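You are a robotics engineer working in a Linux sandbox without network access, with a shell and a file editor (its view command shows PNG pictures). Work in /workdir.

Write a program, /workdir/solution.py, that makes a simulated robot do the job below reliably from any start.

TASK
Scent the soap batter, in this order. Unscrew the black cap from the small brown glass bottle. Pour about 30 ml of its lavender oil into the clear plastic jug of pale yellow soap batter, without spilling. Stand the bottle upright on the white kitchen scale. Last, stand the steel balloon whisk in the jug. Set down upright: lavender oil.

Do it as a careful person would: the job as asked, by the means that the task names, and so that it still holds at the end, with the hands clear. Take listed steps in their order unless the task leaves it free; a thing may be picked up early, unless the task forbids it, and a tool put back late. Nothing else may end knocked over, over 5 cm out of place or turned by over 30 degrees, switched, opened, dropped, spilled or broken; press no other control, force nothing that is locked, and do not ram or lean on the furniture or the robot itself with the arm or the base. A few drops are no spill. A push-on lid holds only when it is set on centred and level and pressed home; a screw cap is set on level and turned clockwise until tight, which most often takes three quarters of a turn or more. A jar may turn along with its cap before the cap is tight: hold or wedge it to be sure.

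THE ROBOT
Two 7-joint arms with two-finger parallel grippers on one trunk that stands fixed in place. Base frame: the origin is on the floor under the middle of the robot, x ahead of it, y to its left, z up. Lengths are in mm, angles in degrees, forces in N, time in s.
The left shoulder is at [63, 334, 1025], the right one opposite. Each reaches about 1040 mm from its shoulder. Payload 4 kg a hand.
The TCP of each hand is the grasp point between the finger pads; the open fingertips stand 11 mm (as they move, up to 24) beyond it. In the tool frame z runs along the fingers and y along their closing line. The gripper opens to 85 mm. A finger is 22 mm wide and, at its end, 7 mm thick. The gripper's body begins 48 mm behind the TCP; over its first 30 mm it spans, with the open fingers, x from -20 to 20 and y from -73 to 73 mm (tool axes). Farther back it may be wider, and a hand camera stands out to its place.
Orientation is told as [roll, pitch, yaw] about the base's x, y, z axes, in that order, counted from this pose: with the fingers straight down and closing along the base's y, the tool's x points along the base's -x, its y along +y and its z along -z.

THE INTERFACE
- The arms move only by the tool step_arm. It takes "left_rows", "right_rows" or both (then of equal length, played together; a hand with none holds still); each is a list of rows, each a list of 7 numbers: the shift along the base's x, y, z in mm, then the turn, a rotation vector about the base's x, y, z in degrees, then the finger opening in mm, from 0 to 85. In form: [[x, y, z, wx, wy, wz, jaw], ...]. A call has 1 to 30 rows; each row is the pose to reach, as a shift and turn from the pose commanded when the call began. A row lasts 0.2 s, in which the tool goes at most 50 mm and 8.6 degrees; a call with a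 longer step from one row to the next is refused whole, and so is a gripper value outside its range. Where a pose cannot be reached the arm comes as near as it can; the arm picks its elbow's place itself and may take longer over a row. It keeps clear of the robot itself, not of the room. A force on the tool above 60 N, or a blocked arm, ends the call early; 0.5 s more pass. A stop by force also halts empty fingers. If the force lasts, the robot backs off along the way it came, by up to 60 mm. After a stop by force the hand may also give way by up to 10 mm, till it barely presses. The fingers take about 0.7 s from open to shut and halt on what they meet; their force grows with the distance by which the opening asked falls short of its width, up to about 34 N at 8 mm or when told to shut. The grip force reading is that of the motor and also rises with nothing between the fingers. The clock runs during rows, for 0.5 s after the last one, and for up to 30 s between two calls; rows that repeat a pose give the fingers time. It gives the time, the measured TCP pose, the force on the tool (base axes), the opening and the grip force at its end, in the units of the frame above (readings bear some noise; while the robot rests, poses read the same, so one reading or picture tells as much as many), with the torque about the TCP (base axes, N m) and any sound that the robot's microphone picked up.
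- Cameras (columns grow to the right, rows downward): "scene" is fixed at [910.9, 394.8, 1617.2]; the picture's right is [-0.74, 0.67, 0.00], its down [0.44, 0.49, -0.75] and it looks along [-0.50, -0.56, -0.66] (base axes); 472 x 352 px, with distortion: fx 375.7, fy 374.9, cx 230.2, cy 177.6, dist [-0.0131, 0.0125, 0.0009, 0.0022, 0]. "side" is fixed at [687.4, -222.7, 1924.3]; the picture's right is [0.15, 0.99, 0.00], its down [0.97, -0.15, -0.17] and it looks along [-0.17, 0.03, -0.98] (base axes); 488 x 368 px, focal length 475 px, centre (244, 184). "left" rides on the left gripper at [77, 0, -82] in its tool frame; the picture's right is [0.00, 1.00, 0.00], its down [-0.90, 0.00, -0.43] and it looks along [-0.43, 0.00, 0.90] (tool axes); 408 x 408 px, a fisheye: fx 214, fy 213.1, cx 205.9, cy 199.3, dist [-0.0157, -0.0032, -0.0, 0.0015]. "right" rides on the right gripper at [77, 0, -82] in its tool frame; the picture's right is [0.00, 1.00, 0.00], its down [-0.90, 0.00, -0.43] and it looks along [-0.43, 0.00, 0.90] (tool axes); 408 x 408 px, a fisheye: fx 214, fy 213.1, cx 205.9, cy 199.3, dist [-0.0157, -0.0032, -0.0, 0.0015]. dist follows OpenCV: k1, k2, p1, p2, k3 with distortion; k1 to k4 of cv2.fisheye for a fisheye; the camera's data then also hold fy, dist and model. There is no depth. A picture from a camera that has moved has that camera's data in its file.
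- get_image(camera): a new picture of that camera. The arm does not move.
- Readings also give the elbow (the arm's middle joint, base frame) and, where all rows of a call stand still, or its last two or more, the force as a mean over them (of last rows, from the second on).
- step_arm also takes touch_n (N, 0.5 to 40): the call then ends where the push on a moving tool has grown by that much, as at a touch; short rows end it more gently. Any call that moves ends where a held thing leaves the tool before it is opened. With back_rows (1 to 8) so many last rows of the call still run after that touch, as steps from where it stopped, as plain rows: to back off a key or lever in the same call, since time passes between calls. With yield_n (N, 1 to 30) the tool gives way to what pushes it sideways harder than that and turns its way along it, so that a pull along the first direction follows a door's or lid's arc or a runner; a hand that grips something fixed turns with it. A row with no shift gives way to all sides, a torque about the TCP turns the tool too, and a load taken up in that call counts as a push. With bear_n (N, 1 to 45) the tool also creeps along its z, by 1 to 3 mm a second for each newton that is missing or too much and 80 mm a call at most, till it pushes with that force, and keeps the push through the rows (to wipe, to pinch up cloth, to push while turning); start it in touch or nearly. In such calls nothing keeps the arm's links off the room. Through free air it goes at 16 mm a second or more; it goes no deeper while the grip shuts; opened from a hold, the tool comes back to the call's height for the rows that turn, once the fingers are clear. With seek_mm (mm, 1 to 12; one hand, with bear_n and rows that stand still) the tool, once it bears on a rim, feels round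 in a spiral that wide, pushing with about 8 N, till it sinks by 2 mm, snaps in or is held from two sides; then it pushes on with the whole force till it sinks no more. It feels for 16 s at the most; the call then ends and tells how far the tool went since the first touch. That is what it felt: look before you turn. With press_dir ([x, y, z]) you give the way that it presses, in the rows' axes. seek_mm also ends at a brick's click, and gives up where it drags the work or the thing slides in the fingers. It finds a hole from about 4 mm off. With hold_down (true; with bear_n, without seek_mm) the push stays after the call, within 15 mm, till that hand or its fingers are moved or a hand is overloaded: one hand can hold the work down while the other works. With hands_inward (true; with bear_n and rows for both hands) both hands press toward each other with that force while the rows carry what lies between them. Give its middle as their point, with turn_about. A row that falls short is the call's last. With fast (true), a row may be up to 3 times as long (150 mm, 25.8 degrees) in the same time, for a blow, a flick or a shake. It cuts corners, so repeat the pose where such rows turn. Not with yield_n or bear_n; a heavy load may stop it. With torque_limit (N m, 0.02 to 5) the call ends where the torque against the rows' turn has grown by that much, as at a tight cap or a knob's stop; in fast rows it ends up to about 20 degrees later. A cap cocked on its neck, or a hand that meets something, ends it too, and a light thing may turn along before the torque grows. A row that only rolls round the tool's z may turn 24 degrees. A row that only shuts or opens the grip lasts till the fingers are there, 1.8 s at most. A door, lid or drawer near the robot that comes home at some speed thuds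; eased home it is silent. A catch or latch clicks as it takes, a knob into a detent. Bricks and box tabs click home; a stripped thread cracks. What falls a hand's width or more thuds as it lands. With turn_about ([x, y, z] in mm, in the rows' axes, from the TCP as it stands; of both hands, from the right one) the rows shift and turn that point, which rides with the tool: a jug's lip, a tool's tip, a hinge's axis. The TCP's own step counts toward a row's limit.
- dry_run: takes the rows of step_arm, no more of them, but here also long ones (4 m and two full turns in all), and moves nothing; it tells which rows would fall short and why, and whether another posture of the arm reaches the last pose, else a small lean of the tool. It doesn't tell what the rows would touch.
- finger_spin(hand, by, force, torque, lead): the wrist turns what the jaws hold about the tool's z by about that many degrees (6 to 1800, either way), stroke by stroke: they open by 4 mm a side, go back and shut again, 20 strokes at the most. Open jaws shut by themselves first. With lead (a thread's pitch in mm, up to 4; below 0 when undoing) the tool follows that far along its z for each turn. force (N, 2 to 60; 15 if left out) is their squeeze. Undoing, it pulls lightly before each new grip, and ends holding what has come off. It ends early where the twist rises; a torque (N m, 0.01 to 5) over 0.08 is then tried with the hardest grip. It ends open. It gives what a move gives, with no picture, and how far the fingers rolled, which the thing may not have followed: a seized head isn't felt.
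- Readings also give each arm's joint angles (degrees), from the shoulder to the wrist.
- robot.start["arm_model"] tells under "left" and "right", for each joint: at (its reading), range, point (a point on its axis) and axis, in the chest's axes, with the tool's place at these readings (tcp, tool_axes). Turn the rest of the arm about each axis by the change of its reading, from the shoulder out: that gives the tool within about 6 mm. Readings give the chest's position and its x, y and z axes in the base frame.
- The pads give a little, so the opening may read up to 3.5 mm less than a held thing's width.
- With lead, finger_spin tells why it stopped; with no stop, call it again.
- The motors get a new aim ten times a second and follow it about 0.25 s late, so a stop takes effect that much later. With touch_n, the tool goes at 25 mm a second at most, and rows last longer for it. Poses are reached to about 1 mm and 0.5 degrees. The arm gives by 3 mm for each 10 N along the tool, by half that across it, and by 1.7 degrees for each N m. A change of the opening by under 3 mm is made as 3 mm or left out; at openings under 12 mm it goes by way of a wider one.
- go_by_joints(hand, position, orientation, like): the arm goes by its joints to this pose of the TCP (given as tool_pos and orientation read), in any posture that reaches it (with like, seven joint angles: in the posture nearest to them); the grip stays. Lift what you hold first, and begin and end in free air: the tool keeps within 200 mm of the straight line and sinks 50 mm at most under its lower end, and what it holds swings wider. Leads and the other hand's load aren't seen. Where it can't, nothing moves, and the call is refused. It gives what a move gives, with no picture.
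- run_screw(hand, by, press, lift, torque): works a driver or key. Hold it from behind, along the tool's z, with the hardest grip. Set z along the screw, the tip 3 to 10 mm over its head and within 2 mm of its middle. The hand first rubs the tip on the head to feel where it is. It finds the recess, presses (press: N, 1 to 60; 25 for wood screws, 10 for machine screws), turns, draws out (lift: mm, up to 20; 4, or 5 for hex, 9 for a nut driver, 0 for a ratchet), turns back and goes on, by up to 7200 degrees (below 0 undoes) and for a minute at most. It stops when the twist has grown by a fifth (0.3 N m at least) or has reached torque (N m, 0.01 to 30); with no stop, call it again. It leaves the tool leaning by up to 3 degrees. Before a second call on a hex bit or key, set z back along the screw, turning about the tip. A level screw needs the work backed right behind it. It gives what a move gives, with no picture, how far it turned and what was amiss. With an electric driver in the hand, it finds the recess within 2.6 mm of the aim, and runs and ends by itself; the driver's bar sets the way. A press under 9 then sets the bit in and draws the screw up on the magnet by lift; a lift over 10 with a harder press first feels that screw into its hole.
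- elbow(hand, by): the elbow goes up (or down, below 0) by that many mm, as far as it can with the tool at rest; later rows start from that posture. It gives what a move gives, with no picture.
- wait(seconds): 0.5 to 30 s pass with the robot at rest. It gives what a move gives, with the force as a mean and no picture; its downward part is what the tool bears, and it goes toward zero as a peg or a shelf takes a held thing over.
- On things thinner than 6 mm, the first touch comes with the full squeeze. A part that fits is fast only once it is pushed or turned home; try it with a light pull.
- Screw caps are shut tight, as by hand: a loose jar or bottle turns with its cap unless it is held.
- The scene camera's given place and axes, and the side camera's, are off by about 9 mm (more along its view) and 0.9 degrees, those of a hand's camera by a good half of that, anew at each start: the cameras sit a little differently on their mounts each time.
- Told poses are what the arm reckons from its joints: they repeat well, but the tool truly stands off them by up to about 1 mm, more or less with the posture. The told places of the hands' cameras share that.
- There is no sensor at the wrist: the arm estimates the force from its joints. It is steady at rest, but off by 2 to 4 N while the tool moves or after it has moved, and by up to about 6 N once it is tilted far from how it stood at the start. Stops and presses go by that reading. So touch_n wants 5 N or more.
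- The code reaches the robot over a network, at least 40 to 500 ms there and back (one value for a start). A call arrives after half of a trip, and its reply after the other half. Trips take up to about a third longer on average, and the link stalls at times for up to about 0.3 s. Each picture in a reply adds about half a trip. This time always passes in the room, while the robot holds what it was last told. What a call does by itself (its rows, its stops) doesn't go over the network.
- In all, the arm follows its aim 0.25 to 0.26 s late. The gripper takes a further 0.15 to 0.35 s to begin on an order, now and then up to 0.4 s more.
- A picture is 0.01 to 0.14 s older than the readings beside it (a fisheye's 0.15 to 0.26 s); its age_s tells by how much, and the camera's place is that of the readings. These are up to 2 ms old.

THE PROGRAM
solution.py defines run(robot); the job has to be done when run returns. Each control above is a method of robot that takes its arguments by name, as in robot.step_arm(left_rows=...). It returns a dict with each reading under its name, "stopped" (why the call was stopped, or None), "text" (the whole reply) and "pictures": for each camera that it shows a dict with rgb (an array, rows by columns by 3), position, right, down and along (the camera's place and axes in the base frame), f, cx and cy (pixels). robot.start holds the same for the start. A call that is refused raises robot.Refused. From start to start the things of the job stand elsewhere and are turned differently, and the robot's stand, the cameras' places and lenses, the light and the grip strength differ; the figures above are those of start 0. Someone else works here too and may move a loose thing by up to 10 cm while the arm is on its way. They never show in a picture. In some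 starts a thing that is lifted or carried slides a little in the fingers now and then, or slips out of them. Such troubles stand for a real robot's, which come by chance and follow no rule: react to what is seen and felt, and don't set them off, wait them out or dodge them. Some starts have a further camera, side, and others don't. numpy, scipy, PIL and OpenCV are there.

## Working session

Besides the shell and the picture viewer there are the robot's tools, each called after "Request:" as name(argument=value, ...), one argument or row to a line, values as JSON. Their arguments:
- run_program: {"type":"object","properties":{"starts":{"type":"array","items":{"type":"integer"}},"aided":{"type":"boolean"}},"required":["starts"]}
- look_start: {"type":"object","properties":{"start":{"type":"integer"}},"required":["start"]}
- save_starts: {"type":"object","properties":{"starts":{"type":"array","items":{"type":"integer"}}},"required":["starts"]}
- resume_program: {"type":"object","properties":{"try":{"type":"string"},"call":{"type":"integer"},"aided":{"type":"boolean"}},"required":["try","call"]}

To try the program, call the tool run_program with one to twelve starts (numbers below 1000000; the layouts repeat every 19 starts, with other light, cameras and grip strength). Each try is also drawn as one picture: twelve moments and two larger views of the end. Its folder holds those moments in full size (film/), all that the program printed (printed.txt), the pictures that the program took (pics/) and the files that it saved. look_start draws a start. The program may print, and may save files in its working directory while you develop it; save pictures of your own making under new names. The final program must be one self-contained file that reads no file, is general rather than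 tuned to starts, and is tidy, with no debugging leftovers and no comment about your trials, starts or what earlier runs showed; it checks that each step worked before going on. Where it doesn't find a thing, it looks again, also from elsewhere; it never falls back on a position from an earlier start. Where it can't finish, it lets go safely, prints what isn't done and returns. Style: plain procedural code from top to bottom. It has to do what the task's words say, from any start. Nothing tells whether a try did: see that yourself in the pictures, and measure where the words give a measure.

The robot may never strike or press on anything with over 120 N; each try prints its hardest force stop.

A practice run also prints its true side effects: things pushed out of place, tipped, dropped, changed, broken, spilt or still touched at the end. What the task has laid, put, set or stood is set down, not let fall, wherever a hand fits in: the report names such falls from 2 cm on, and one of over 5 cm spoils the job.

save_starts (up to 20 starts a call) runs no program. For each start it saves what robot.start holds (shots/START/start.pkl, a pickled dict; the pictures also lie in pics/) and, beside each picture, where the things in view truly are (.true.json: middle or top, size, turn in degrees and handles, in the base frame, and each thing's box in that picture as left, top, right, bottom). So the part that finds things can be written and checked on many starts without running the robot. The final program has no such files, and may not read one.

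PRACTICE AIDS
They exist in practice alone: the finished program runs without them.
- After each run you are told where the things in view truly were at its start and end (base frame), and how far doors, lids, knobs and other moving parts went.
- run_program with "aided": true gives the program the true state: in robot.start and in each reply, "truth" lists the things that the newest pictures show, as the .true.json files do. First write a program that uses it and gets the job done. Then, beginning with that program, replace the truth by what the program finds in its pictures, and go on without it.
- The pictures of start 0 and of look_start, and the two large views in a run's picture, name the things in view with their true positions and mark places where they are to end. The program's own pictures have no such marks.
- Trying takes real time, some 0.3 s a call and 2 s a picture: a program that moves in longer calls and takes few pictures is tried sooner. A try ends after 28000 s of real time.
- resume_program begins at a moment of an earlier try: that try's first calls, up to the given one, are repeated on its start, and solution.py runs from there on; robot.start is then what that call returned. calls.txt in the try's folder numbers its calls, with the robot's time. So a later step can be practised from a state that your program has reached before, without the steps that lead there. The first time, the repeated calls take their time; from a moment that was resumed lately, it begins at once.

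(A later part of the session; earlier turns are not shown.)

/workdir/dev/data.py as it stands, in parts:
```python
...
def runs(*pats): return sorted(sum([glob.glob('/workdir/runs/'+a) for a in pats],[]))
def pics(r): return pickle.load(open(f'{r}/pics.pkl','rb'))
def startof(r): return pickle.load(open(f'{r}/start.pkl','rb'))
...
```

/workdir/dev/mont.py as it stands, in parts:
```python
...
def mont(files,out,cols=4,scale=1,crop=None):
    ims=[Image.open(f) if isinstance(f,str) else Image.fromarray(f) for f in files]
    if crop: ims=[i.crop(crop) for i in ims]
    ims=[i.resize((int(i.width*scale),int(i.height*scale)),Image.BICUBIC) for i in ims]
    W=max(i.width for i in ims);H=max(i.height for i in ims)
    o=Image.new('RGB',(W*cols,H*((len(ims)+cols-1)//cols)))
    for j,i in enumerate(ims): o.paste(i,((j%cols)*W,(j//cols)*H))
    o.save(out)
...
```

```bash
cd /workdir; cat dev/p3_job.py; cat dev/p8_weigh.py dev/p9_log.py
```

```text
# ---------------------------------------------------------------- the bottle and its cap

GRIP_DIP, GRIP_HEIGHT = 25.0, 40.0
GRIP_POINT = np.array([0.0, 0.0, 6.0])
BOTTLE_AXIS = facing(0.0, GRIP_DIP).T @ UP
BOTTLE_FOOT = GRIP_POINT - GRIP_HEIGHT * BOTTLE_AXIS
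BOTTLE_MOUTH = BOTTLE_FOOT + BOTTLE_HEIGHT * BOTTLE_AXIS
CAP_POINT = np.array([0.0, 0.0, 8.0])
CAP_STROKE, CAP_LEAD = 60.0, 3.5


def bottle_pose(foot, azimuth):
    """The left tool's pose when it holds the bottle upright with its foot at this place."""
    return pose_at(foot, facing(azimuth, GRIP_DIP), BOTTLE_FOOT)


def approach(grip):
    """Poses over, before and at a grip from the side."""
    before = shifted(grip, -65.0 * grip[:3, 2])
    return [shifted(before, 120.0 * UP), before, shifted(grip, -30.0 * grip[:3, 2]), grip]


def leave_bottle(st):
    set_jaw(st, "left", 70.0)
    move(st, "left", approach(st["aim"]["left"])[1::-1], mm=15.0)


def grip_bottle(st):
    """Take the bottle round its body with the left hand, looking again at each stage of the way."""
    for _ in range(6):
        place = st["things"]["bottle"]["place"]
        azimuths = np.arange(-150.0, 41.0, 10.0)
        toward_jug = azimuth_of(st["things"]["jug"]["place"] - st["shoulders"]["left"])
        paths = [approach(bottle_pose(place, azimuth)) for azimuth in azimuths]
        ranked = plan(st, "left", paths, 0.1 * angle_apart(azimuths, toward_jug), 70.0, seeds=24, ignore=("bottle",))
        if not ranked:
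            raise RuntimeError("the bottle cannot be reached")
        _, number, posture = ranked[0]
        set_jaw(st, "left", 70.0)
        travel(st, "left", paths[number][0], posture)
        for stage, leeway in ((1, 20.0), (3, 12.0), (3, 8.0)):
            seen = sight_bottle(st, look(st, "left"), place, 25.0)
            if seen is None or np.linalg.norm(seen - place) > leeway:
                break
            place = seen
            move(st, "left", [approach(bottle_pose(place, azimuths[number]))[stage]], mm=18.0)
        else:
            set_jaw(st, "left", 46.0)
            set_jaw(st, "left", 0.0)
            if holds(st, "left", 2 * BOTTLE_RADIUS):
                st["things"]["bottle"]["place"] = place
                return
        if tool(st, "left")[2, 3] < TABLE + 150.0:
            leave_bottle(st)
        find(st, "bottle")
    raise RuntimeError("the bottle could not be gripped")


def cap_pose(st, twist, rise):
    """The right tool's pose on the cap of the held bottle, with its camera away from the left hand."""
    left = tool(st, "left")
    top = placed(left, st["cap top"]) + rise * UP
    return pose_at(top, facing(azimuth_of(left[:3, 2]) + twist, 90.0), CAP_POINT)


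def reach_cap(st):
    """Bring the right hand over the cap; where it cannot get there, the left brings the bottle nearer."""
    for _ in range(4):
        over = cap_pose(st, 0.0, 35.0)
        aside = 0.5 * heading(azimuth_of(st["shoulders"]["right"] - over[:3, 3])) + 0.5 * over[:3, 0]
        path = [shifted(over, 75.0 * UP + 60.0 * aside), over, cap_pose(st, -CAP_STROKE / 2, 0.0), cap_pose(st, CAP_STROKE / 2, 0.0)]
        ranked = plan(st, "right", [path], [0.0], 42.0, seeds=60, ignore=("bottle", "jug"), hands_meet=True)
        if ranked:
            set_jaw(st, "right", 46.0)
            travel(st, "right", path[0], ranked[0][2])
            return move(st, "right", [over], mm=20.0)
        left = st["aim"]["left"]
        raised = shifted(left, (TABLE + JUG_HEIGHT + 20.0 - placed(left, BOTTLE_FOOT)[2]) * UP)
        nearer = 0.5 * (np.array([480.0, -60.0, raised[2, 3]]) - raised[:3, 3])
        move(st, "left", [raised, shifted(raised, nearer)], ease=True)
    raise RuntimeError("the cap cannot be reached")


def unscrew_cap(st):
    """Turn the cap in short strokes, which keep the hands apart, until a light pull lifts it."""
    st["cap top"] = BOTTLE_FOOT + CAP_TOP * BOTTLE_AXIS
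    left = tool(st, "left")
    seen = sight_bottle(st, look(st, "left"), placed(left, BOTTLE_FOOT), 5.0)
    if seen is not None:
        st["cap top"] = placed(np.linalg.inv(left), seen + CAP_TOP * UP) * [1.0, 0.0, 1.0]
    reach_cap(st)
    for stroke in range(18):
        rise = min(stroke * CAP_STROKE / 360.0, 1.0) * CAP_LEAD
        move(st, "right", [cap_pose(st, -CAP_STROKE / 2, rise)], mm=10.0, degrees=8.0)
        set_jaw(st, "right", 0.0)
        if not holds(st, "right", 2 * CAP_RADIUS):
            raise RuntimeError("the fingers did not close on the cap")
        rise += CAP_STROKE / 360.0 * CAP_LEAD
        move(st, "right", [cap_pose(st, CAP_STROKE / 2, rise)], degrees=8.0)
        if (stroke + 1) * CAP_STROKE >= 360.0:
            held = st["aim"]["right"]
            if step(st, "right", [shifted(held, 9.0 * UP)], mm=2.0, touch_n=8) is None and holds(st, "right", 2 * CAP_RADIUS):
                move(st, "right", [shifted(held, 22.0 * UP), cap_pose(st, 0.0, 30.0)], mm=8.0)
                if holds(st, "right", 2 * CAP_RADIUS) and holds(st, "left", 2 * BOTTLE_RADIUS):
                    return
                raise RuntimeError("the cap or the bottle slipped as the cap came off")
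            move(st, "right", [held], mm=3.0)
        set_jaw(st, "right", 40.0)
    raise RuntimeError("the cap did not come off")


def put_cap_down(st):
    """Set the cap on a bare spot of the table near the bottle."""
    start = st["aim"]["right"]
    ahead = azimuth_of(start[:3, 0])
    paths, costs = [], []
    for swerve, distance, twist in itertools.product(range(-90, 91, 15), (90.0, 120.0, 160.0, 210.0), (-45.0, 0.0, 45.0)):
        spot = start[:3, 3] + distance * heading(ahead + swerve)
        spot[2] = TABLE
        if not is_bare(st, spot):
            continue
        down = pose_at(spot + CAP_HEIGHT * UP, facing(ahead + twist, 90.0), CAP_POINT)
        over = shifted(down, (start[2, 3] - down[2, 3]) * UP)
        paths.append([over, blend(over, down, 0.5), down])
        costs.append(0.05 * distance + 0.05 * abs(twist) + 0.4 * max(80.0 - gap_to_things(st, spot), 0.0))
    ranked = plan(st, "right", paths, costs, 45.0, from_here=True) if paths else []
    if not ranked:
        raise RuntimeError("there is no free spot for the cap")
    over, _, down = paths[ranked[0][1]]
    move(st, "right", [over, shifted(down, 14.0 * UP)], mm=20.0)
    lower_until_touch(st, "right", 20.0)
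    set_jaw(st, "right", 45.0)
    st["things"]["cap"] = {"place": down[:3, 3], "azimuth": 0.0}
    rise_clear(st, "right")


def rise_clear(st, hand):
    """Lift an empty hand straight up, then on toward its shoulder until it is over all on the table."""
    low = shifted(st["aim"][hand], 40.0 * UP)
    inward = st["shoulders"][hand] - low[:3, 3]
    nearer = np.clip(np.hypot(*inward[:2]) - 620.0, 0.0, 70.0) * heading(azimuth_of(inward))
    step(st, hand, [low, shifted(low, max(TABLE + 200.0 - low[2, 3], 0.0) * UP + nearer)])


# ---------------------------------------------------------------- pouring

POUR_ML = 30.0
LIP_HEIGHT = JUG_HEIGHT + 62.0


def pour_pose(st, azimuth, side, tilt):
    """The left tool's pose with the bottle tilted to one side of the hand and its lip over the batter."""
    way = heading(azimuth + side * 75.0)
    upright = facing(azimuth, GRIP_DIP)
    lip = BOTTLE_MOUTH + NECK_RADIUS * upright.T @ way
    place = st["things"]["jug"]["place"] - 8.0 * way + (LIP_HEIGHT + 45.0 * max(1.0 - (tilt / 56.0) ** 2, 0.0)) * UP
    return pose_at(place, turn(tilt * np.cross(UP, way)) @ upright, lip)


def bottle_tilt(st):
    return np.degrees(np.arccos((tool(st, "left")[:3, :3] @ BOTTLE_AXIS)[2]))


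def lifted(pose):
    """The left tool's pose with the upright bottle raised over the jug's rim."""
    return shifted(pose, (TABLE + JUG_HEIGHT + 22.0 - placed(pose, BOTTLE_FOOT)[2]) * UP)


def carry_to_jug(st):
    """Bring the open bottle upright over the jug. Returns the hand's azimuth and the side to tilt to."""
    high = lifted(st["aim"]["left"])
    ways = list(itertools.product(np.arange(-150.0, 21.0, 10.0), (1.0, -1.0)))
    paths = [[blend(high, pour_pose(st, *way, 0.0), share) for share in (0.0, 0.25, 0.5, 0.75)]
             + [pour_pose(st, *way, tilt) for tilt in range(0, 101, 20)] for way in ways]
    ranked = plan(st, "left", paths, np.zeros(len(ways)), 40.0, from_here=True, ignore=("bottle",))
    if not ranked:
        raise RuntimeError("the jug cannot be reached with the bottle")
    way = ways[ranked[0][1]]
    move(st, "left", [high, pour_pose(st, *way, 0.0)], degrees=4.0, ease=True)
    return way


def pour(st):
    way = carry_to_jug(st)
    move(st, "left", [pour_pose(st, *way, tilt) for tilt in range(8, 57, 8)], degrees=4.0)
    for tilt in np.arange(56.0, 82.0, 2.0):
        move(st, "left", [pour_pose(st, *way, tilt)], degrees=1.0)
        look(st, "left"); look(st, "left")
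    move(st, "left", [pour_pose(st, *way, 84 + (st["robot"].start["left_tool_pos"][0] * 10 % 9))], degrees=0.5)
    rest(st, 6.0)
    print("final tilt", bottle_tilt(st)); look(st, "left")
    move(st, "left", [pour_pose(st, *way, tilt) for tilt in range(72, -1, -8)], degrees=4.0)


def stand_bottle_on_scale(st):
    start = st["aim"]["left"]
    scale = st["things"]["scale"]
    foot = scale["place"] + PAN_OFFSET * heading(scale["azimuth"]) + SCALE_HEIGHT * UP
    azimuths = np.arange(-170.0, 41.0, 10.0)
    paths = [[blend(start, lifted(bottle_pose(foot, azimuth)), share) for share in (0.25, 0.5, 0.75, 1.0)]
             + approach(bottle_pose(foot, azimuth))[::-1] for azimuth in azimuths]
    ranked = plan(st, "left", paths, np.zeros(len(paths)), 70.0, from_here=True, ignore=("bottle",))
    if not ranked:
        raise RuntimeError("the scale cannot be reached with the bottle")
    down = bottle_pose(foot, azimuths[ranked[0][1]])
    move(st, "left", [lifted(down)], degrees=4.0, ease=True)
    look(st, "left")
    move(st, "left", [shifted(down, 22.0 * UP)], ease=True)
    look(st, "left")
    if not lower_until_touch(st, "left", 32.0):
        raise RuntimeError("the bottle did not meet the scale")
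    move(st, "left", [shifted(st["aim"]["left"], 0.5 * UP)])
    leave_bottle(st)
    look(st, "left")
    st["things"]["bottle"] = {"place": foot, "azimuth": 0.0}


# ---------------------------------------------------------------- the whisk

WHISK_JAW, WHISK_LEAN = 34.0, 26.0


def whisk_frame(whisk):
    """Pose of the lying whisk: the origin in the middle of its balloon, x toward the handle, z down."""
    axes = facing(whisk["azimuth"] + 180.0, 90.0 + WHISK_SLOPE)
    return pose_at(whisk["place"] + (WHISK_LENGTH / 2 - BALLOON_RADIUS) * heading(whisk["azimuth"]) + BALLOON_RADIUS * UP, axes)


def whisk_grip(whisk, along, pitch, roll):
    """A grip on the handle with the fingertips just over the table, and how far they pass its axis."""
    frame = whisk_frame(whisk)
    axes = frame[:3, :3] @ turn([roll, 0.0, 0.0]) @ turn([0.0, -pitch, 0.0])
    point = placed(frame, [along, 0.0, 0.0])
    corners = np.array([[x, y, 0.0] for x in (-11.0, 11.0) for y in (-WHISK_JAW / 2 - 7.0, WHISK_JAW / 2 + 7.0)])
    bite = (point[2] + (corners @ axes[2]).min() - TABLE - 1.5) / -axes[2, 2]
    return pose_at(point, axes, [0.0, 0.0, 22.5 - bite]), bite + 1.0


def descent(st, grip):
    """Poses over, before and at a grip from above."""
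    before = shifted(grip, -45.0 * grip[:3, 2])
    inward = heading(azimuth_of(st["shoulders"]["right"] - grip[:3, 3]))
    return [shifted(before, (TABLE + 200.0 - before[2, 3]) * UP + 70.0 * inward), before, grip]


def ways_into_jug(st, in_hand):
    """Paths that stand the held whisk in the jug, leaning on the rim away from the spout, and their costs."""
    jug = st["things"]["jug"]
    paths, costs = [], []
    grip = np.linalg.inv(in_hand)
    unroll = np.degrees(np.arctan2(grip[1, 2], grip[2, 2]))
    for off_handle, spin in itertools.product(range(-100, 101, 25), range(-90, 91, 30)):
        lean = jug["azimuth"] + off_handle
        axes = facing(lean, WHISK_LEAN) @ turn([spin + unroll, 0.0, 0.0])
        down = pose_at(jug["place"] - 7.0 * heading(lean) + (BALLOON_RADIUS + 4.0) * UP, axes) @ grip
        paths.append([shifted(down, (JUG_HEIGHT + 30.0) * UP), shifted(down, 60.0 * UP), down, shifted(down, 25.0 * UP - 70.0 * down[:3, 2])])
        costs.append(0.08 * abs(off_handle) + 0.1 * abs(spin))
    return paths, costs


def whisk_balls(in_hand):
    along = np.array([[x, 0.0, 0.0] for x in (0.0, 45.0, 90.0, 135.0, 175.0)])
    return np.column_stack([placed(in_hand, along), [BALLOON_RADIUS, 18.0, 12.0, 12.0, 12.0]])


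def choose_whisk_grip(st):
    whisk = st["things"]["whisk"]
    styles = list(itertools.product((135.0, 150.0), (-20.0, -10.0, 0.0, 10.0, 20.0, 30.0), (-20.0, -12.0, -6.0, 0.0, 6.0, 12.0, 20.0)))
    styles = [style for style in styles if whisk_grip(whisk, *style)[1] > 3.0]
    grips = [whisk_grip(whisk, *style) for style in styles]
    ranked = plan(st, "right", [descent(st, grip) for grip, _ in grips], [-6.0 * bite for _, bite in grips], WHISK_JAW, ignore=("whisk",))
    for _, number, posture in ranked[:6]:
        in_hand = np.linalg.inv(grips[number][0]) @ whisk_frame(whisk)
        if plan(st, "right", *ways_into_jug(st, in_hand), WHISK_JAW, ignore=("whisk",)):
            print("grip", styles[number], grips[number][1])
            return styles[number], posture
    raise RuntimeError("the whisk cannot be reached")


def stand_whisk_in_jug(st):
    style, posture = choose_whisk_grip(st)
    grip = whisk_grip(st["things"]["whisk"], *style)[0]
    set_jaw(st, "right", 85.0)
    path = descent(st, grip)
    travel(st, "right", path[0], posture)
    look(st, "right")
    move(st, "right", [path[1]])
    look(st, "right")
    set_jaw(st, "right", WHISK_JAW)
    move(st, "right", [path[2]], mm=10.0)
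    set_jaw(st, "right", 0.0)
    look(st, "right")
    in_hand = np.linalg.inv(tool(st, "right")) @ whisk_frame(st["things"]["whisk"])
    move(st, "right", path[1::-1], mm=20.0)
    paths, costs = ways_into_jug(st, in_hand)
    _, number, posture = plan(st, "right", paths, costs, WHISK_JAW, seeds=20, ignore=("whisk",))[0]
    over, _, down, away = paths[number]
    travel(st, "right", over, posture, whisk_balls(in_hand))
    look(st, "right"); look(st, "scene"); look(st, "left")
    move(st, "right", [shifted(down, 30.0 * UP)], mm=15.0)
    lower_until_touch(st, "right", 45.0)
    print("touch", tool(st, "right")[2, 3] - down[2, 3]); look(st, "right")
    move(st, "right", [shifted(st["aim"]["right"], 1.0 * UP)])
    set_jaw(st, "right", 26.0)
    set_jaw(st, "right", 60.0)
    move(st, "right", [away], mm=12.0)
    look(st, "right")
    rise_clear(st, "right")
    look(st, "right")


# ---------------------------------------------------------------- the job

def new_state(robot):
    start = robot.start
    st = {"robot": robot, "now": dict(start), "arms": start["arm_model"], "things": {}, "mounts": {}, "white": {},
          "chest": pose_at(start["chest position"], np.transpose(start["chest axes"])),
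          "cameras": list(start["pictures"]), "random": np.random.default_rng(0)}
    st["aim"] = {hand: tool(st, hand) for hand in OTHER}
    st["jaw"] = {hand: 85.0 for hand in OTHER}
    st["shoulders"] = {hand: placed(st["chest"], st["arms"][hand]["point"][1]) for hand in OTHER}
    return st


def run(robot):
    st = new_state(robot)
    survey(st)
    grip_bottle(st)
    unscrew_cap(st)
    put_cap_down(st)
    find(st, "jug")
    park(st, "right")
    pour(st)
    stand_bottle_on_scale(st)
    find(st, "whisk")
    stand_whisk_in_jug(st)


def _read_scale(st):
    sc = st["things"]["scale"]; d = sc["place"] - 84 * heading(sc["azimuth"])
    go_to_one_of(st, "right", [pose_at(d + 300 * UP - 200 * heading(a), facing(a, 45), [77, 0, -82]) for a in (50, 70, 90)])
    st["robot"].get_image(camera="right")
_pour = pour
def pour(st):
    _stand(st); _read_scale(st); park(st, "right")
    g = shifted(st["aim"]["left"], -120 * UP); g = shifted(g, 65 * g[:3, 2]); move(st, "left", approach(g)[1:], mm=18); set_jaw(st, "left", 46); set_jaw(st, "left", 0)
    _pour(st)
_stand = stand_bottle_on_scale
def stand_bottle_on_scale(st):
    _stand(st); park(st, "left"); _read_scale(st)


import pickle, sys, time, traceback
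_run = run
class _Spy:
    def __init__(s, robot):
        s.r, s.start, s.Refused, s.pics, s.now, s.last, s.log = robot, robot.start, robot.Refused, [], dict(robot.start), {}, open('log.txt', 'w')
    def __getattr__(s, name):
        def call(**kw):
            tag = '/'.join(f.name for f in traceback.extract_stack()[:-1] if f.filename.endswith('solution.py') and f.name not in ('run', '<listcomp>'))
            try: r = getattr(s.r, name)(**kw)
            except s.Refused as e:
                print('REFUSED', tag, e); print('REFUSED', tag, e, kw, file=s.log); raise
            if name == 'get_image':
                state = {k: v for k, v in s.now.items() if k not in ('pictures', 'text', 'truth', 'arm_model')}
                s.pics.append(dict(r['pictures'][kw['camera']], cam=kw['camera'], tag=tag, truth=r.get('truth'), state=state))
                print('  pic', len(s.pics) - 1, kw['camera'], tag, file=s.log)
                for t in r.get('truth') or []:
                    if any(k in t['name'] for k in ('lavender', 'jug', 'whisk', 'pan')):
                        v = (t.get('centre', t.get('top')), t['yaw'], t.get('tilt'))
                        if s.last.get(t['name']) != v: print('      truth', t['name'], v, file=s.log)
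                        s.last[t['name']] = v
            else:
                s.now.update(r); h = kw.get('hand', 'right' if 'right_rows' in kw else 'left')
                extra = [l for l in r['text'].split('\n') if not l.startswith(('left', 'right', 'chest', 'time'))]
                if h + '_tool_pos' in r: print(r.get('time'), tag, h, r[h + '_tool_pos'], r[h + '_orientation'], 'F', r[h + '_force'], 'w', r[h + '_gripper_width'], 'q', [round(a) for a in r[h + '_joint angles']], extra or '', file=s.log)
                if extra and 'as much as was asked' not in extra[0]: print('NOTE', r.get('time'), tag, extra)
            s.log.flush()
            return r
        return call
def run(robot):
    spy = _Spy(robot)
    try: _run(spy)
    finally:
        pickle.dump(spy.pics, open('pics.pkl', 'wb')); pickle.dump(robot.start, open('start.pkl', 'wb'))
```

```bash
cd /workdir; cat dev/data.py dev/ev.py dev/v2.py dev/v3.py dev/weights.py dev/mont.py; ls runs/012_start21; nproc
```

```text
import pickle,sys,glob,re
import numpy as np
from scipy.spatial.transform import Rotation
NAMES={"lavender oil bottle":"bottle","plastic funnel jug":"jug","kitchen scale pan":"scale","large balloon whisk":"whisk","lavender oil bottle cap":"cap"}
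def runs(*pats): return sorted(sum([glob.glob('/workdir/runs/'+a) for a in pats],[]))
def pics(r): return pickle.load(open(f'{r}/pics.pkl','rb'))
def startof(r): return pickle.load(open(f'{r}/start.pkl','rb'))
def tl(state,hand):
    P=np.eye(4);P[:3,:3]=Rotation.from_euler('xyz',state[hand+'_orientation'],degrees=True).as_matrix()@np.diag([-1.,1,-1]);P[:3,3]=state[hand+'_tool_pos'];return P
def tr(p): return {NAMES[t['name']]:t for t in p.get('truth') or [] if t['name'] in NAMES}
from data import *
import time,os
exec(open('/workdir/dev/p1_base.py').read()); exec(open('/workdir/dev/p2_see.py').read())
from mont import mont
np.set_printoptions(precision=1,suppress=True,linewidth=220)
def state(r,P=None,cal=((2,'left'),(46,'right'))):
    start=startof(r); P=P or pics(r)
    st={"now":dict(start),"arms":start["arm_model"],"things":{},"mounts":{},"white":{},"chest":pose_at(start["chest position"],np.transpose(start["chest axes"]))}
    st["shoulders"]={h:placed(st["chest"],st["arms"][h]["point"][1]) for h in OTHER}
    f=r+'/cal.pkl'
    if os.path.exists(f): st['mounts'],st['white']=pickle.load(open(f,'rb'))
    else:
        for i,h in cal:
            if i>=len(P): i=5
            st['now']=P[i]['state']; calibrate(st,h,P[i])
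        pickle.dump((st['mounts'],st['white']),open(f,'wb'))
    return st
def viewof(st,p):
    st['now']=p['state']; return develop(st,p,p['cam'])
def true_thing(T,n):
    t=T[n]; p=np.array(t.get('centre',t.get('top'))); p[2]=TABLE; a=t['yaw']
    if n=='scale': a+=90; p-=18*heading(a)
    if n=='jug': p+=5*heading(a)
    return p,a
def mark(v,pts,im=None,col=(255,0,0)):
    im=v['rgb'].copy() if im is None else im
    for r,c in pixels_of(v,placed(np.linalg.inv(v['pose']),pts)).T: cv2.circle(im,(int(round(c)),int(round(r))),1,col,-1)
    return im
from ev import *
name=sys.argv[1]; idx=eval(sys.argv[2])
for r in runs('011*','012*'):
    P=pics(r); st=state(r,P); o=[]; t=time.time(); T0=tr(P[0])
    for i,reach in idx:
        if i>=len(P) or P[i]['cam'] not in OTHER: continue
        T=dict(T0,**tr(P[i]))
        st['things']={n:dict(zip(('place','azimuth'),true_thing(T,n))) for n in T if n!='cap' or i>9} if name=='whisk' else {'cap':{'place':np.zeros(3),'azimuth':0}} if i>9 else {}
        v=viewof(st,P[i]); p,a=true_thing(T,name)
        near=p if reach<300 else np.array([600,-100,800.])
        th,m=sight(st,v,name,near,reach)
        if th is None: o.append('-'*20); continue
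        d=th['place']-p
        f=heading(azimuth_of(p-v['pose'][:3,3]) if name in('bottle','jug') else a)
        o.append(f"{i}:{m:.2f}({d@f:5.1f},{d@np.cross(UP,f):5.1f}"+(f",{(th['azimuth']-a+180)%360-180:4.0f})" if name!='bottle' else ')'))
    print(r[-2:],*o,round(time.time()-t,1))
from ev import *
exec(open('p3_job.py').read())
W={1:108,5:107,21:106,23:106,25:107,26:108,28:105,29:104,30:105,31:107,32:105,33:106,34:107}
ims=[]
for s in sorted(W,key=W.get):
    r=runs(f'01[12]_start{s}')[0];P=pics(r); st=state(r,P); o=[]
    for i in range(15,41,2):
        a,b=viewof(st,P[i]),viewof(st,P[i+1])
        d=np.nan_to_num(np.log(a['light']+.1)-np.log(b['light']+.1))
        d=np.abs(cv2.GaussianBlur(d,(0,0),1.0)-cv2.GaussianBlur(d,(0,0),8))
        a['d']=d
        mouth=placed(tool(st,'left'),BOTTLE_MOUTH)
        pts=grid(mouth-60*UP,[15,15,40],[1.5,1.5,1.])
        x=sample(a,'d',pts); x=x[np.isfinite(x)]
        o.append(f'{np.max(x)/np.median(d[np.isfinite(a["light"])]):5.1f}')
        if s in(23,29,26) and i>=29: ims.append(mark(a,grid(mouth-60*UP,[15,15,40],[15,15,40]),np.repeat(np.clip(d*4000,0,255).astype(np.uint8)[...,None],3,2))[100:330])
    print(f'{s:2d}',W[s],*o)
mont(ims,'a.png',6,.8)
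import pickle,sys,glob,re
sys.path.insert(0,'/workdir/dev')
from mont import mont
from cam0 import *
ims=[]
for r in sorted(sum([glob.glob('runs/'+a) for a in sys.argv[1:]],[])):
    P=pickle.load(open(f'{r}/pics.pkl','rb'))
    m=re.search(r'final tilt ([\d.]+)',open(r+'/printed.txt').read())
    row=[]
    for i,p in enumerate(P):
        if '_read_scale' in p['tag']:
            d=p.get('display')
            if d is None:
                t=[t for q in P for t in q['truth'] if t['name']=='kitchen scale pan'][0]; d=np.array(t['top'])+[-102,0,0]
            row.append(rect(p,d,[0,-1,0],[-1,0,0],(-55,55),(-30,30),.6))
    if len(row)==2:
        im=np.vstack([np.full((20,row[0].shape[1],3),255,np.uint8)]+row); cv2.putText(im,r.split('start')[1]+' '+(m.group(1)[:5] if m else ''),(3,15),0,.55,(200,0,0),1); ims.append(im)
mont(ims,'dev/a.png',6,1)
import sys
from PIL import Image
def mont(files,out,cols=4,scale=1,crop=None):
    ims=[Image.open(f) if isinstance(f,str) else Image.fromarray(f) for f in files]
    if crop: ims=[i.crop(crop) for i in ims]
    ims=[i.resize((int(i.width*scale),int(i.height*scale)),Image.BICUBIC) for i in ims]
    W=max(i.width for i in ims);H=max(i.height for i in ims)
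    o=Image.new('RGB',(W*cols,H*((len(ims)+cols-1)//cols)))
    for j,i in enumerate(ims): o.paste(i,((j%cols)*W,(j//cols)*H))
    o.save(out)
if __name__=='__main__':
    mont(sys.argv[4:],sys.argv[1],int(sys.argv[2]),float(sys.argv[3]))
cal.pkl
calls.txt
film
film.png
log.txt
pics
pics.pkl
printed.txt
solution.py
start.pkl
2
```

View /workdir/start0/pics/000_scene.png

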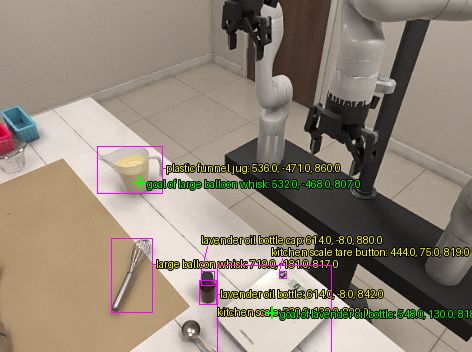

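```bash
cd /workdir/dev; (python v2.py scale "[(1,500),(2,500),(4,60),(5,500),(14,60),(45,60),(46,500)]" > /tmp/sc.txt &  python v2.py whisk "[(1,500),(2,500),(4,500),(5,500),(46,60),(47,40),(48,30)]" > /tmp/wh.txt; wait); cat /tmp/sc.txt /tmp/wh.txt
```

```text
t1 1:0.79(  1.3,  3.0,   1) 2:0.91(  3.0,  4.2,   1) 4:0.02(-140.0, 53.7, 135) 5:0.20(-58.9,-386.1,  -7) 14:0.31(105.3,-41.3, -46) 45:0.31(105.5,-42.4, -45) 46:0.36(398.9, 25.6,  -4) 1.0
t5 1:0.78(  3.0,  3.4,   1) 2:0.79(  2.3,  1.0,   2) 4:0.02( 74.7, 93.1,  -6) 5:0.23(-74.8,-378.3,  12) 14:0.29(110.1,-41.7, -46) 45:0.28(111.5,-40.7, -48) 46:0.53(401.6, 28.5,  -4) 1.0
21 1:0.79(  2.0,  4.9,   0) 2:0.89(  0.0,  3.1,   1) 4:0.04(-139.8, 55.3, 129) 5:0.29( 98.3,-162.8,-173) 14:0.25(106.3,-38.5, -46) 45:0.25(105.1,-38.5, -46) 46:0.65( -6.2, 11.3,   3) 1.0
23 1:0.80( -1.2, -1.5,   1) 2:0.90(  4.8,  0.2,   2) 4:0.02( 78.1,101.1,  -4) 5:0.31(-166.2,-514.7,-125) 14:0.32(112.5,-38.5, -50) 45:0.29(109.1,-40.7, -53) 46:0.44(398.6, 20.2,  -2) 1.0
25 1:0.79(  4.0,  2.7,   1) 2:0.87(  4.5,  0.5,   0) 4:0.03(-138.0, 54.1, 136) 5:0.23(  6.0,-188.9, 106) 14:0.27(112.7,-39.0, -50) 45:0.28(112.9,-39.7, -50) 46:0.48(402.6, 28.3,  -2) 1.0
26 1:0.85( -2.2, -2.3,   1) 2:0.90(  0.3,  2.2,   1) 4:0.04( 73.0, 96.5,  -5) 5:0.30(-79.4,-416.0, -16) 14:0.30(110.5,-43.1, -46) 45:0.30(110.2,-43.2, -46) 46:0.54(393.5, 14.7,   1) 1.0
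27 1:0.82(  2.8, -2.9,   1) 2:0.82(  1.0,  0.5,   2) 4:0.03( 54.3, -3.7, -61) 5:0.20(-75.9,-451.9,  10) 0.6
28 1:0.59(  1.3, -6.1,   2) 2:0.83(  6.2,  1.8,   0) 4:0.03(-135.5, 57.9, 132) 5:0.93(  1.0,  5.1,   1) 14:0.29(117.8,-37.2, -49) 45:0.28(118.4,-37.8, -49) 46:0.43(401.3, 25.3,  -3) 1.0
29 1:0.87(  0.0,  0.6,   1) 2:0.84(  1.5,  2.9,   1) 4:0.03( 53.8, -1.5, -63) 5:0.28( 60.7,-76.9, -17) 14:0.29(111.1,-42.0, -46) 45:0.34(110.3,-42.3, -46) 46:0.38(456.9,-79.3, 146) 1.0
30 1:0.80( -2.5, -0.0,   1) 2:0.88( -0.5,  3.6,   1) 4:0.03( 71.5,108.6,   1) 5:0.23(-80.6,-510.0,  10) 14:0.25(109.8,-44.0, -46) 45:0.25(110.0,-44.6, -46) 46:0.41(404.1, -1.5, -16) 1.0
31 1:0.77( -0.7, -3.9,   1) 2:0.79(  4.3,  3.5,   0) 4:0.03( 55.2, -0.3, -65) 5:0.24(-75.1,-369.3,  13) 14:0.27(110.5,-44.3, -48) 45:0.28(110.0,-43.5, -48) 46:0.41( 91.5,108.6,  11) 1.0
32 1:0.81(  3.5,  7.1,   1) 2:0.86(  2.8,  2.7,   2) 4:0.03( 54.5,  0.3, -67) 5:0.21( 37.1,-240.4, -19) 14:0.27(106.1,-40.9, -54) 45:0.23(108.6,-40.5, -46) 46:0.46(401.2, 32.5,  -3) 1.0
33 1:0.82(  0.3, -1.6,   1) 2:0.90(  3.0,  4.7,   2) 4:0.04( 51.0, -2.0, -62) 5:0.29(-57.6,-288.4, 172) 14:0.28(110.2,-40.5, -47) 45:0.32(110.3,-41.3, -46) 46:0.43(397.2, 21.0,  -1) 1.0
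34 1:0.79( -1.0,  3.7,   1) 2:0.92(  5.0, -0.3,   1) 4:0.04( 36.4, -1.5, -75) 5:0.33( -3.2,  2.8,   2) 14:0.27(111.1,-38.6, -49) 45:0.28(110.2,-39.0, -48) 46:0.30(394.0, 33.5,   0) 1.0
t1 1:0.43( -4.4, -1.3,  -2) 2:0.47( -5.4,  1.9,  -0) 4:0.20(-465.3,-46.8,-171) 5:0.41(  2.6,-19.5,  -4) 46:0.58( -5.3,  0.5,  -1) 47:0.67( -2.4, -2.1,   0) 48:0.51( -1.4,  0.4,   2) 4.0
t5 1:0.38( -4.9,  0.1,   3) 2:0.63( -6.8, -2.8,  -0) 4:0.25(170.6,-239.8,   1) 5:0.48(  1.9, 11.0,   1) 46:0.54( -2.2,  0.1,   0) 47:0.62( -5.9,  0.8,   1) 48:0.52( -4.1,  0.7,   0) 4.1
21 1:0.61( -7.0, -5.2,   1) 2:0.55( -3.5, -4.3,   1) 4:0.24(-132.0,-272.4, -53) 5:0.63( -0.8, -3.4,   0) 46:0.53( -0.4, -1.2,   1) 47:0.64( -3.4, -1.2,   1) 48:0.44( -4.6, -2.0,  -2) 4.0
23 1:0.39(  0.4, 16.6,   0) 2:0.48(-10.6, -6.7,   0) 4:0.27(271.1,-64.6,  33) 5:0.45( -2.5, 20.1,   3) 46:0.58( -4.4,  0.4,   0) 47:0.62( -0.9, -0.1,  -0) 48:0.63( -1.9,  0.9,   1) 4.0
25 1:0.32(  1.6, -0.7,  -2) 2:0.46( -4.2, -1.9,   2) 4:0.25(337.0,-106.4,-180) 5:0.36( -0.6, 18.0,   4) 46:0.58( -3.2, -0.9,   0) 47:0.64( -3.5,  0.4,   0) 48:0.56( -0.3, -1.4,  -1) 4.0
26 1:0.39(-180.2,147.8,  -6) 2:0.25(-144.5,158.6, -10) 4:0.21(-531.5,-65.0,-171) 5:0.10( 44.8,-23.3,   2) 46:0.68( -0.8, -1.4,   0) 47:0.69( -2.0, -0.5,  -0) 48:0.48( -2.7, -1.4,  -1) 4.0
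27 1:0.68( -5.6,  1.3,   1) 2:0.33( -7.1, -9.2,  -9) 4:0.27(-184.3,-361.9, -60) 5:0.66( -8.4, -3.8,  -1) 2.3
28 1:0.36( -0.6,  7.0,   2) 2:0.41( -0.6, -4.6,   3) 4:0.27(344.4,-49.6,  45) 5:0.32(305.8,130.8,-177) 46:0.60( -2.8, -2.5,   0) 47:0.64( -3.3,  2.3,   1) 48:0.52( -0.6, -0.2,  -0) 4.3
29 1:0.39(  7.7,-10.8,   0) 2:0.45( -3.0,  0.6,  -0) 4:0.24(-38.0,-12.9,  -0) 5:0.70(-210.3,-290.7,  78) 46:0.70( -2.5, -0.4,  -1) 47:0.64(  0.9, -1.3,  -0) 48:0.54( -0.4,  1.1,   1) 4.4
30 1:0.45( -4.0,  5.4,   1) 2:0.45(  2.5,  4.4,   0) 4:0.24(289.7,-58.6,  50) 5:0.22(-66.6,  8.3, 171) 46:0.61( -4.0,  1.6,   0) 47:0.70( -0.4,  1.2,   0) 48:0.53( -0.9,  2.2,   1) 4.1
31 1:0.40( -2.6, -3.8,  -1) 2:0.50(  2.7,  3.4,   0) 4:0.22(-48.9,366.0, 108) 5:0.16(-21.1,-19.3,-180) 46:0.49(  1.6, -2.4,   0) 47:0.73( -0.6,  1.1,   0) 48:0.54( -1.5, -0.4,  -0) 4.1
32 1:0.63(-10.9, -4.8,   0) 2:0.57( -7.7, -0.9,   0) 4:0.33(-187.2,-389.1, -95) 5:0.66( -1.3, -3.0,   0) 46:0.58( -0.8, -0.8,   1) 2.9
33 1:0.39( -3.5,  1.9,   1) 2:0.59(  2.1, -0.7,   0) 4:0.28(318.6,-43.5,  45) 5:0.42( -0.5, 13.1,   2) 46:0.64( -2.2, -0.6,   0) 47:0.70( -1.5,  1.7,   0) 48:0.53( -0.5,  1.9,   1) 4.1
34 1:0.57( -5.8, -2.5,  -2) 2:0.46( -0.8,  2.0,  -0) 4:0.31(-338.2, 37.0,-120) 5:0.59( -5.0, -6.9,  -3) 46:0.71( -5.3, -0.8,  -0) 47:0.68( -5.2, -1.6,   0) 48:0.51( -3.4, -1.9,  -1) 4.3
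```

```bash
cd /workdir/dev; cat > m1.py <<'E'
from data import *
from mont import mont
r=runs(sys.argv[1]); idx=eval(sys.argv[2])
ims=[]
for x in r:
    P=pics(x); ims+=[P[i]['rgb'] for i in idx if i<len(P)]
mont(ims,'a.png',int(sys.argv[3]) if len(sys.argv)>3 else 4,float(sys.argv[4]) if len(sys.argv)>4 else 1)
E
python m1.py '012_start2[35]' '[1,2,4,5,14,46]' 4 0.9
```

```text
(no output)
```

View /workdir/dev/a.png

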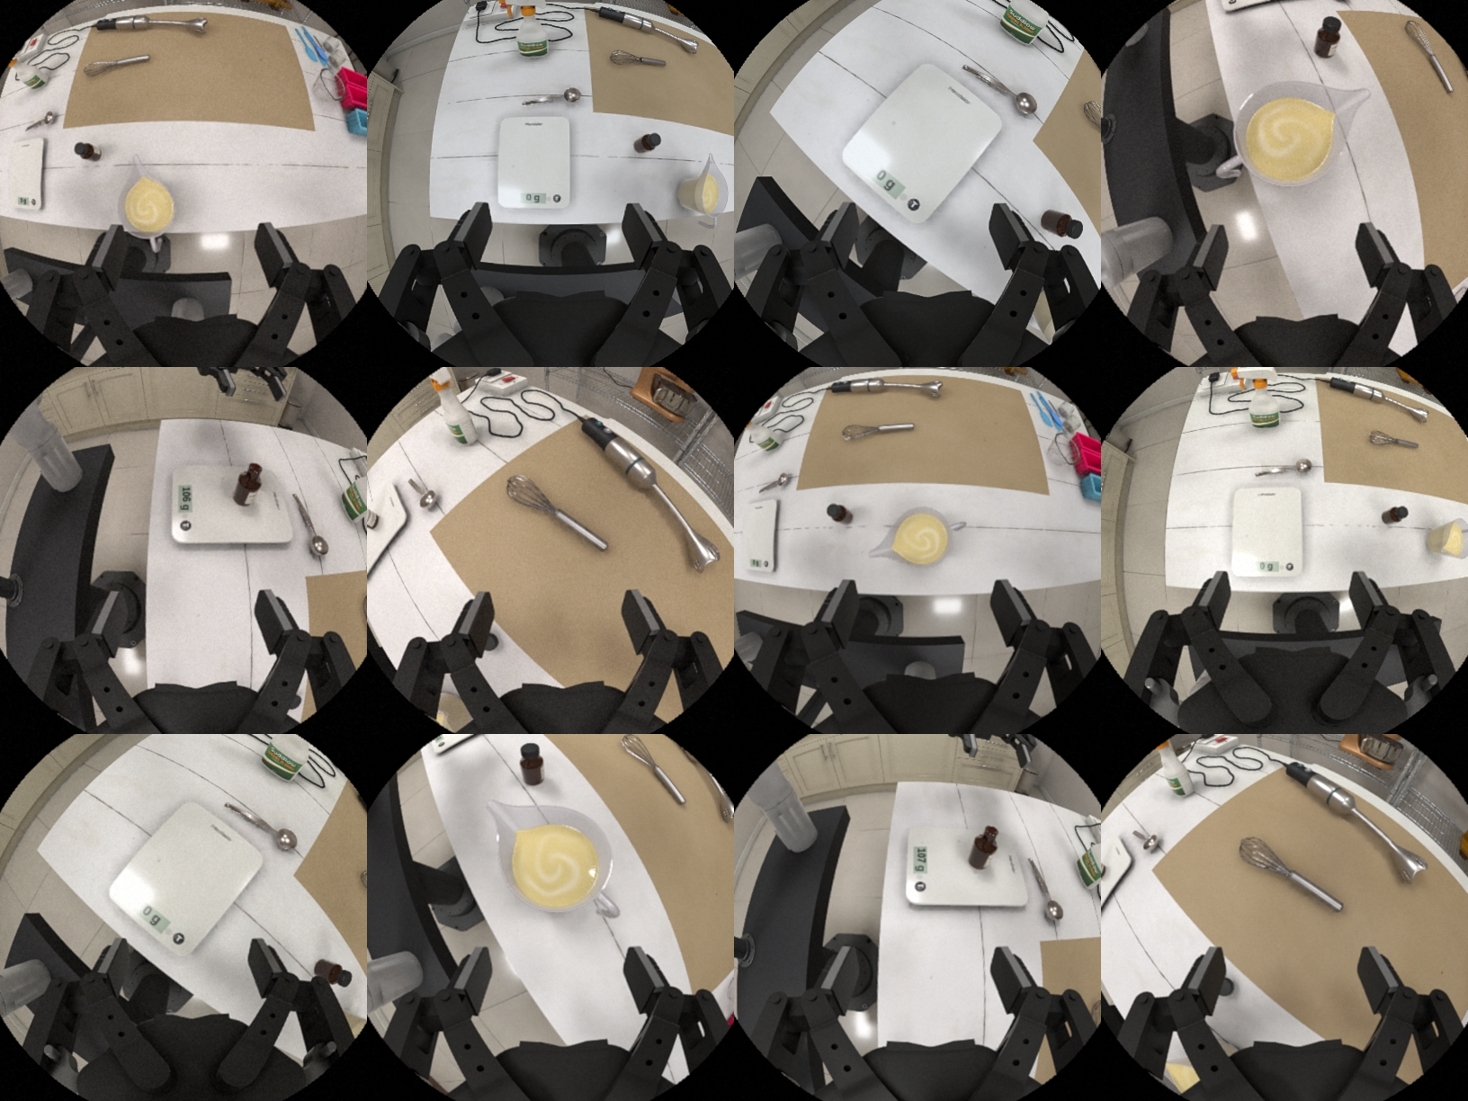

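```bash
cd /workdir/dev; python m1.py '012_start2[39]' '[15,33,39,41,50,55]' 4 0.9; python - <<'E'
from data import *
s=startof(runs('012_start21')[0]); print(s['arm_model']['right']['range'])
for r in runs('012*'):
    s=startof(r); print(r[-2:], s['chest position'], s['arm_model']['right']['point'][1], s['left_tool_pos'], s['right_tool_pos'])
E
sed -n 1,200p /workdir/runs/012_start23/log.txt | grep -n "pour" | sed -n 1,40p | cut -c1-200
```

```text
[[-175.0, 175.0], [-126.0, 126.0], [-175.0, 175.0], [2.0, 145.0], [-175.0, 175.0], [-117.0, 117.0], [-175.0, 175.0]]
21 [0.1, 0.0, 1024.8] [57.5, -334.7, 0.0] [358.6, 116.2, 1155.9] [408.2, -211.1, 1131.3]
23 [-0.0, -0.1, 1024.9] [64.8, -327.6, 0.0] [369.4, 68.0, 1171.8] [352.5, -295.6, 1184.1]
25 [0.0, 0.1, 1024.8] [61.0, -335.3, 0.0] [457.2, 44.4, 1208.1] [364.8, -280.1, 1210.2]
26 [0.1, 0.0, 1024.8] [65.2, -328.7, 0.0] [368.9, 74.0, 1131.5] [335.6, -315.0, 1229.1]
27 [-0.1, -0.1, 1024.8] [55.8, -333.4, 0.0] [449.7, 95.7, 1131.1] [383.0, -254.5, 1130.9]
28 [0.0, -0.1, 1024.9] [59.6, -335.4, 0.0] [357.5, 117.1, 1161.1] [427.2, -168.9, 1131.4]
29 [-0.0, 0.0, 1024.9] [57.3, -334.6, 0.0] [364.9, 91.3, 1194.0] [408.1, -212.3, 1152.6]
30 [0.1, -0.1, 1024.8] [65.1, -328.3, 0.0] [458.0, 39.0, 1183.4] [395.5, -372.4, 1169.4]
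31 [0.0, 0.1, 1024.8] [62.0, -335.0, 0.0] [459.1, -1.3, 1206.8] [460.7, -449.0, 1131.6]
32 [-0.2, -0.1, 1024.9] [58.9, -335.3, 0.0] [443.2, 122.5, 1131.1] [421.9, -182.5, 1131.0]
33 [0.0, 0.1, 1024.8] [64.4, -327.0, 0.0] [371.1, 63.3, 1131.1] [388.7, -245.5, 1186.7]
34 [-0.0, 0.1, 1024.7] [62.9, -334.6, 0.0] [459.6, 28.2, 1164.8] [446.3, -440.0, 1131.3]
81:152.7 pour/stand_bottle_on_scale/move/step left [497.5, 185.5, 984.2] [-0.2, 65.0, 99.9] F [1.2, 0.5, -1.8] w 38.8 q [-10, 34, 13, 112, 108, -81, -33] 
82:  pic 11 left pour/stand_bottle_on_scale/look
84:155.3 pour/stand_bottle_on_scale/move/step left [496.9, 185.1, 882.3] [-0.2, 65.1, 100.0] F [0.8, 1.3, -0.5] w 38.8 q [-12, 47, 10, 114, 103, -76, -18] 
85:  pic 12 left pour/stand_bottle_on_scale/look
87:158.9 pour/stand_bottle_on_scale/lower_until_touch/step left [497.3, 185.3, 861.5] [-0.2, 65.1, 100.0] F [0.6, 2.0, 0.4] w 38.8 q [-11, 50, 11, 114, 102, -76, -15] ["stopped in row 11 (left hand): 
88:159.9 pour/stand_bottle_on_scale/move/step left [497.2, 185.3, 861.5] [-0.2, 65.1, 99.9] F [0.5, 2.0, 0.3] w 38.8 q [-11, 50, 11, 114, 102, -76, -15] 
89:161.5 pour/stand_bottle_on_scale/leave_bottle/set_jaw/step left [497.2, 185.3, 861.5] [-0.2, 65.1, 99.9] F [0.4, 1.9, 0.1] w 69.9 q [-11, 50, 11, 114, 102, -76, -15] 
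90:164.9 pour/stand_bottle_on_scale/leave_bottle/move/step left [486.5, 243.6, 1009.5] [-0.2, 65.0, 99.9] F [0.3, 0.7, -1.3] w 69.9 q [-16, 32, 16, 109, 114, -88, -35] 
91:  pic 13 left pour/stand_bottle_on_scale/look
93:171.0 pour/_read_scale/go_to_one_of/travel/follow_route right [386.8, -51.0, 1099.9] [39.1, 8.6, -77.5] F [-0.3, -2.2, 1.7] w 85.1 q [0, -8, -46, 115, 17, 35, 41] 
94:173.6 pour/_read_scale/go_to_one_of/travel/follow_route right [391.5, -25.0, 975.6] [10.3, 29.6, -82.6] F [-0.7, -2.2, 1.6] w 85.1 q [-24, 26, -68, 116, 9, 30, 51] 
95:175.3 pour/_read_scale/go_to_one_of/travel/follow_route right [396.0, -16.4, 987.6] [0.1, 45.1, -90.2] F [-1.0, -1.4, 1.9] w 85.1 q [-35, 42, -79, 116, 8, 27, 53] 
96:176.3 pour/_read_scale/go_to_one_of/travel/move/step right [395.9, -16.3, 987.4] [0.1, 45.0, -90.1] F [-0.9, -1.4, 2.0] w 85.1 q [-35, 42, -79, 116, 8, 27, 53] 
97:  pic 14 right pour/_read_scale
98:180.3 pour/park/go_to_one_of/travel/follow_route right [515.4, -456.3, 1121.9] [-0.6, 34.0, -154.6] F [-0.1, -2.0, 0.6] w 85.1 q [-90, 26, -83, 93, 5, 57, 38] 
99:182.3 pour/park/go_to_one_of/travel/follow_route right [430.2, -599.7, 1180.6] [-0.2, 30.0, 179.9] F [-0.5, -2.5, 2.0] w 85.1 q [-112, 20, -84, 83, 4, 68, 32] 
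100:183.3 pour/park/go_to_one_of/travel/move/step right [430.2, -600.0, 1180.5] [-0.2, 29.9, 179.9] F [-0.5, -2.6, 1.6] w 85.1 q [-112, 20, -84, 83, 4, 68, 32] 
101:186.3 pour/move/step left [496.8, 185.2, 861.0] [0.0, 65.1, 100.1] F [0.7, 1.2, -0.6] w 69.9 q [-12, 50, 10, 114, 102, -76, -15] 
102:187.7 pour/set_jaw/step left [496.9, 185.5, 861.4] [-0.2, 65.1, 100.0] F [0.7, 1.5, -0.5] w 46.0 q [-12, 50, 10, 114, 102, -76, -15] 
103:189.1 pour/set_jaw/step left [496.8, 185.6, 861.4] [-0.1, 65.1, 100.0] F [0.4, 1.6, -0.5] w 38.8 q [-12, 50, 10, 114, 102, -76, -15] 
104:196.2 pour/pour/carry_to_jug/move/step left [429.7, -190.3, 983.8] [0.0, 65.1, 74.2] F [0.9, 1.0, -2.0] w 38.4 q [27, 43, -3, 91, 102, -62, -52] 
105:198.4 pour/pour/carry_to_jug/move/step left [419.4, -250.2, 983.9] [0.0, 65.0, 70.1] F [0.3, 0.2, -1.4] w 38.4 q [33, 47, -4, 81, 104, -62, -58] 
106:202.4 pour/pour/move/step left [450.1, -252.3, 968.0] [-61.8, 24.6, 21.6] F [1.1, 1.6, -1.2] w 38.4 q [39, 40, -4, 102, 64, -38, 26] 
107:203.4 pour/pour/move/step left [450.1, -252.5, 967.0] [-61.8, 24.5, 21.6] F [0.8, 1.7, -1.6] w 38.4 q [39, 40, -3, 102, 64, -38, 26] 
108:  pic 15 left pour/pour/look
110:  pic 16 left pour/pour/look
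111:205.8 pour/pour/move/step left [449.9, -252.9, 969.0] [-62.8, 22.8, 21.1] F [2.3, 1.9, -1.3] w 38.4 q [40, 40, -3, 103, 61, -39, 30] 
112:  pic 17 left pour/pour/look
114:  pic 18 left pour/pour/look
115:207.9 pour/pour/move/step left [450.6, -252.8, 970.6] [-63.7, 21.1, 20.8] F [2.1, 1.0, -0.9] w 38.4 q [41, 40, -2, 104, 59, -39, 33] 
116:  pic 19 left pour/pour/look
118:  pic 20 left pour/pour/look
120:210.0 pour/pour/move/step left [450.2, -253.3, 972.0] [-64.7, 19.3, 20.4] F [1.8, 1.3, -2.0] w 38.4 q [42, 39, -1, 104, 56, -40, 37] 
121:  pic 21 left pour/pour/look
123:  pic 22 left pour/pour/look
124:212.3 pour/pour/move/step left [451.8, -252.7, 973.4] [-65.5, 17.5, 20.2] F [1.5, 0.7, -2.1] w 38.4 q [42, 39, 0, 105, 54, -40, 40] 
125:  pic 23 left pour/pour/look
127:  pic 24 left pour/pour/look
128:214.7 pour/pour/move/step left [451.6, -252.9, 974.8] [-66.3, 15.9, 19.9] F [1.8, 0.8, -0.6] w 38.4 q [43, 39, 0, 106, 52, -41, 43] 
129:  pic 25 left pour/pour/look
```

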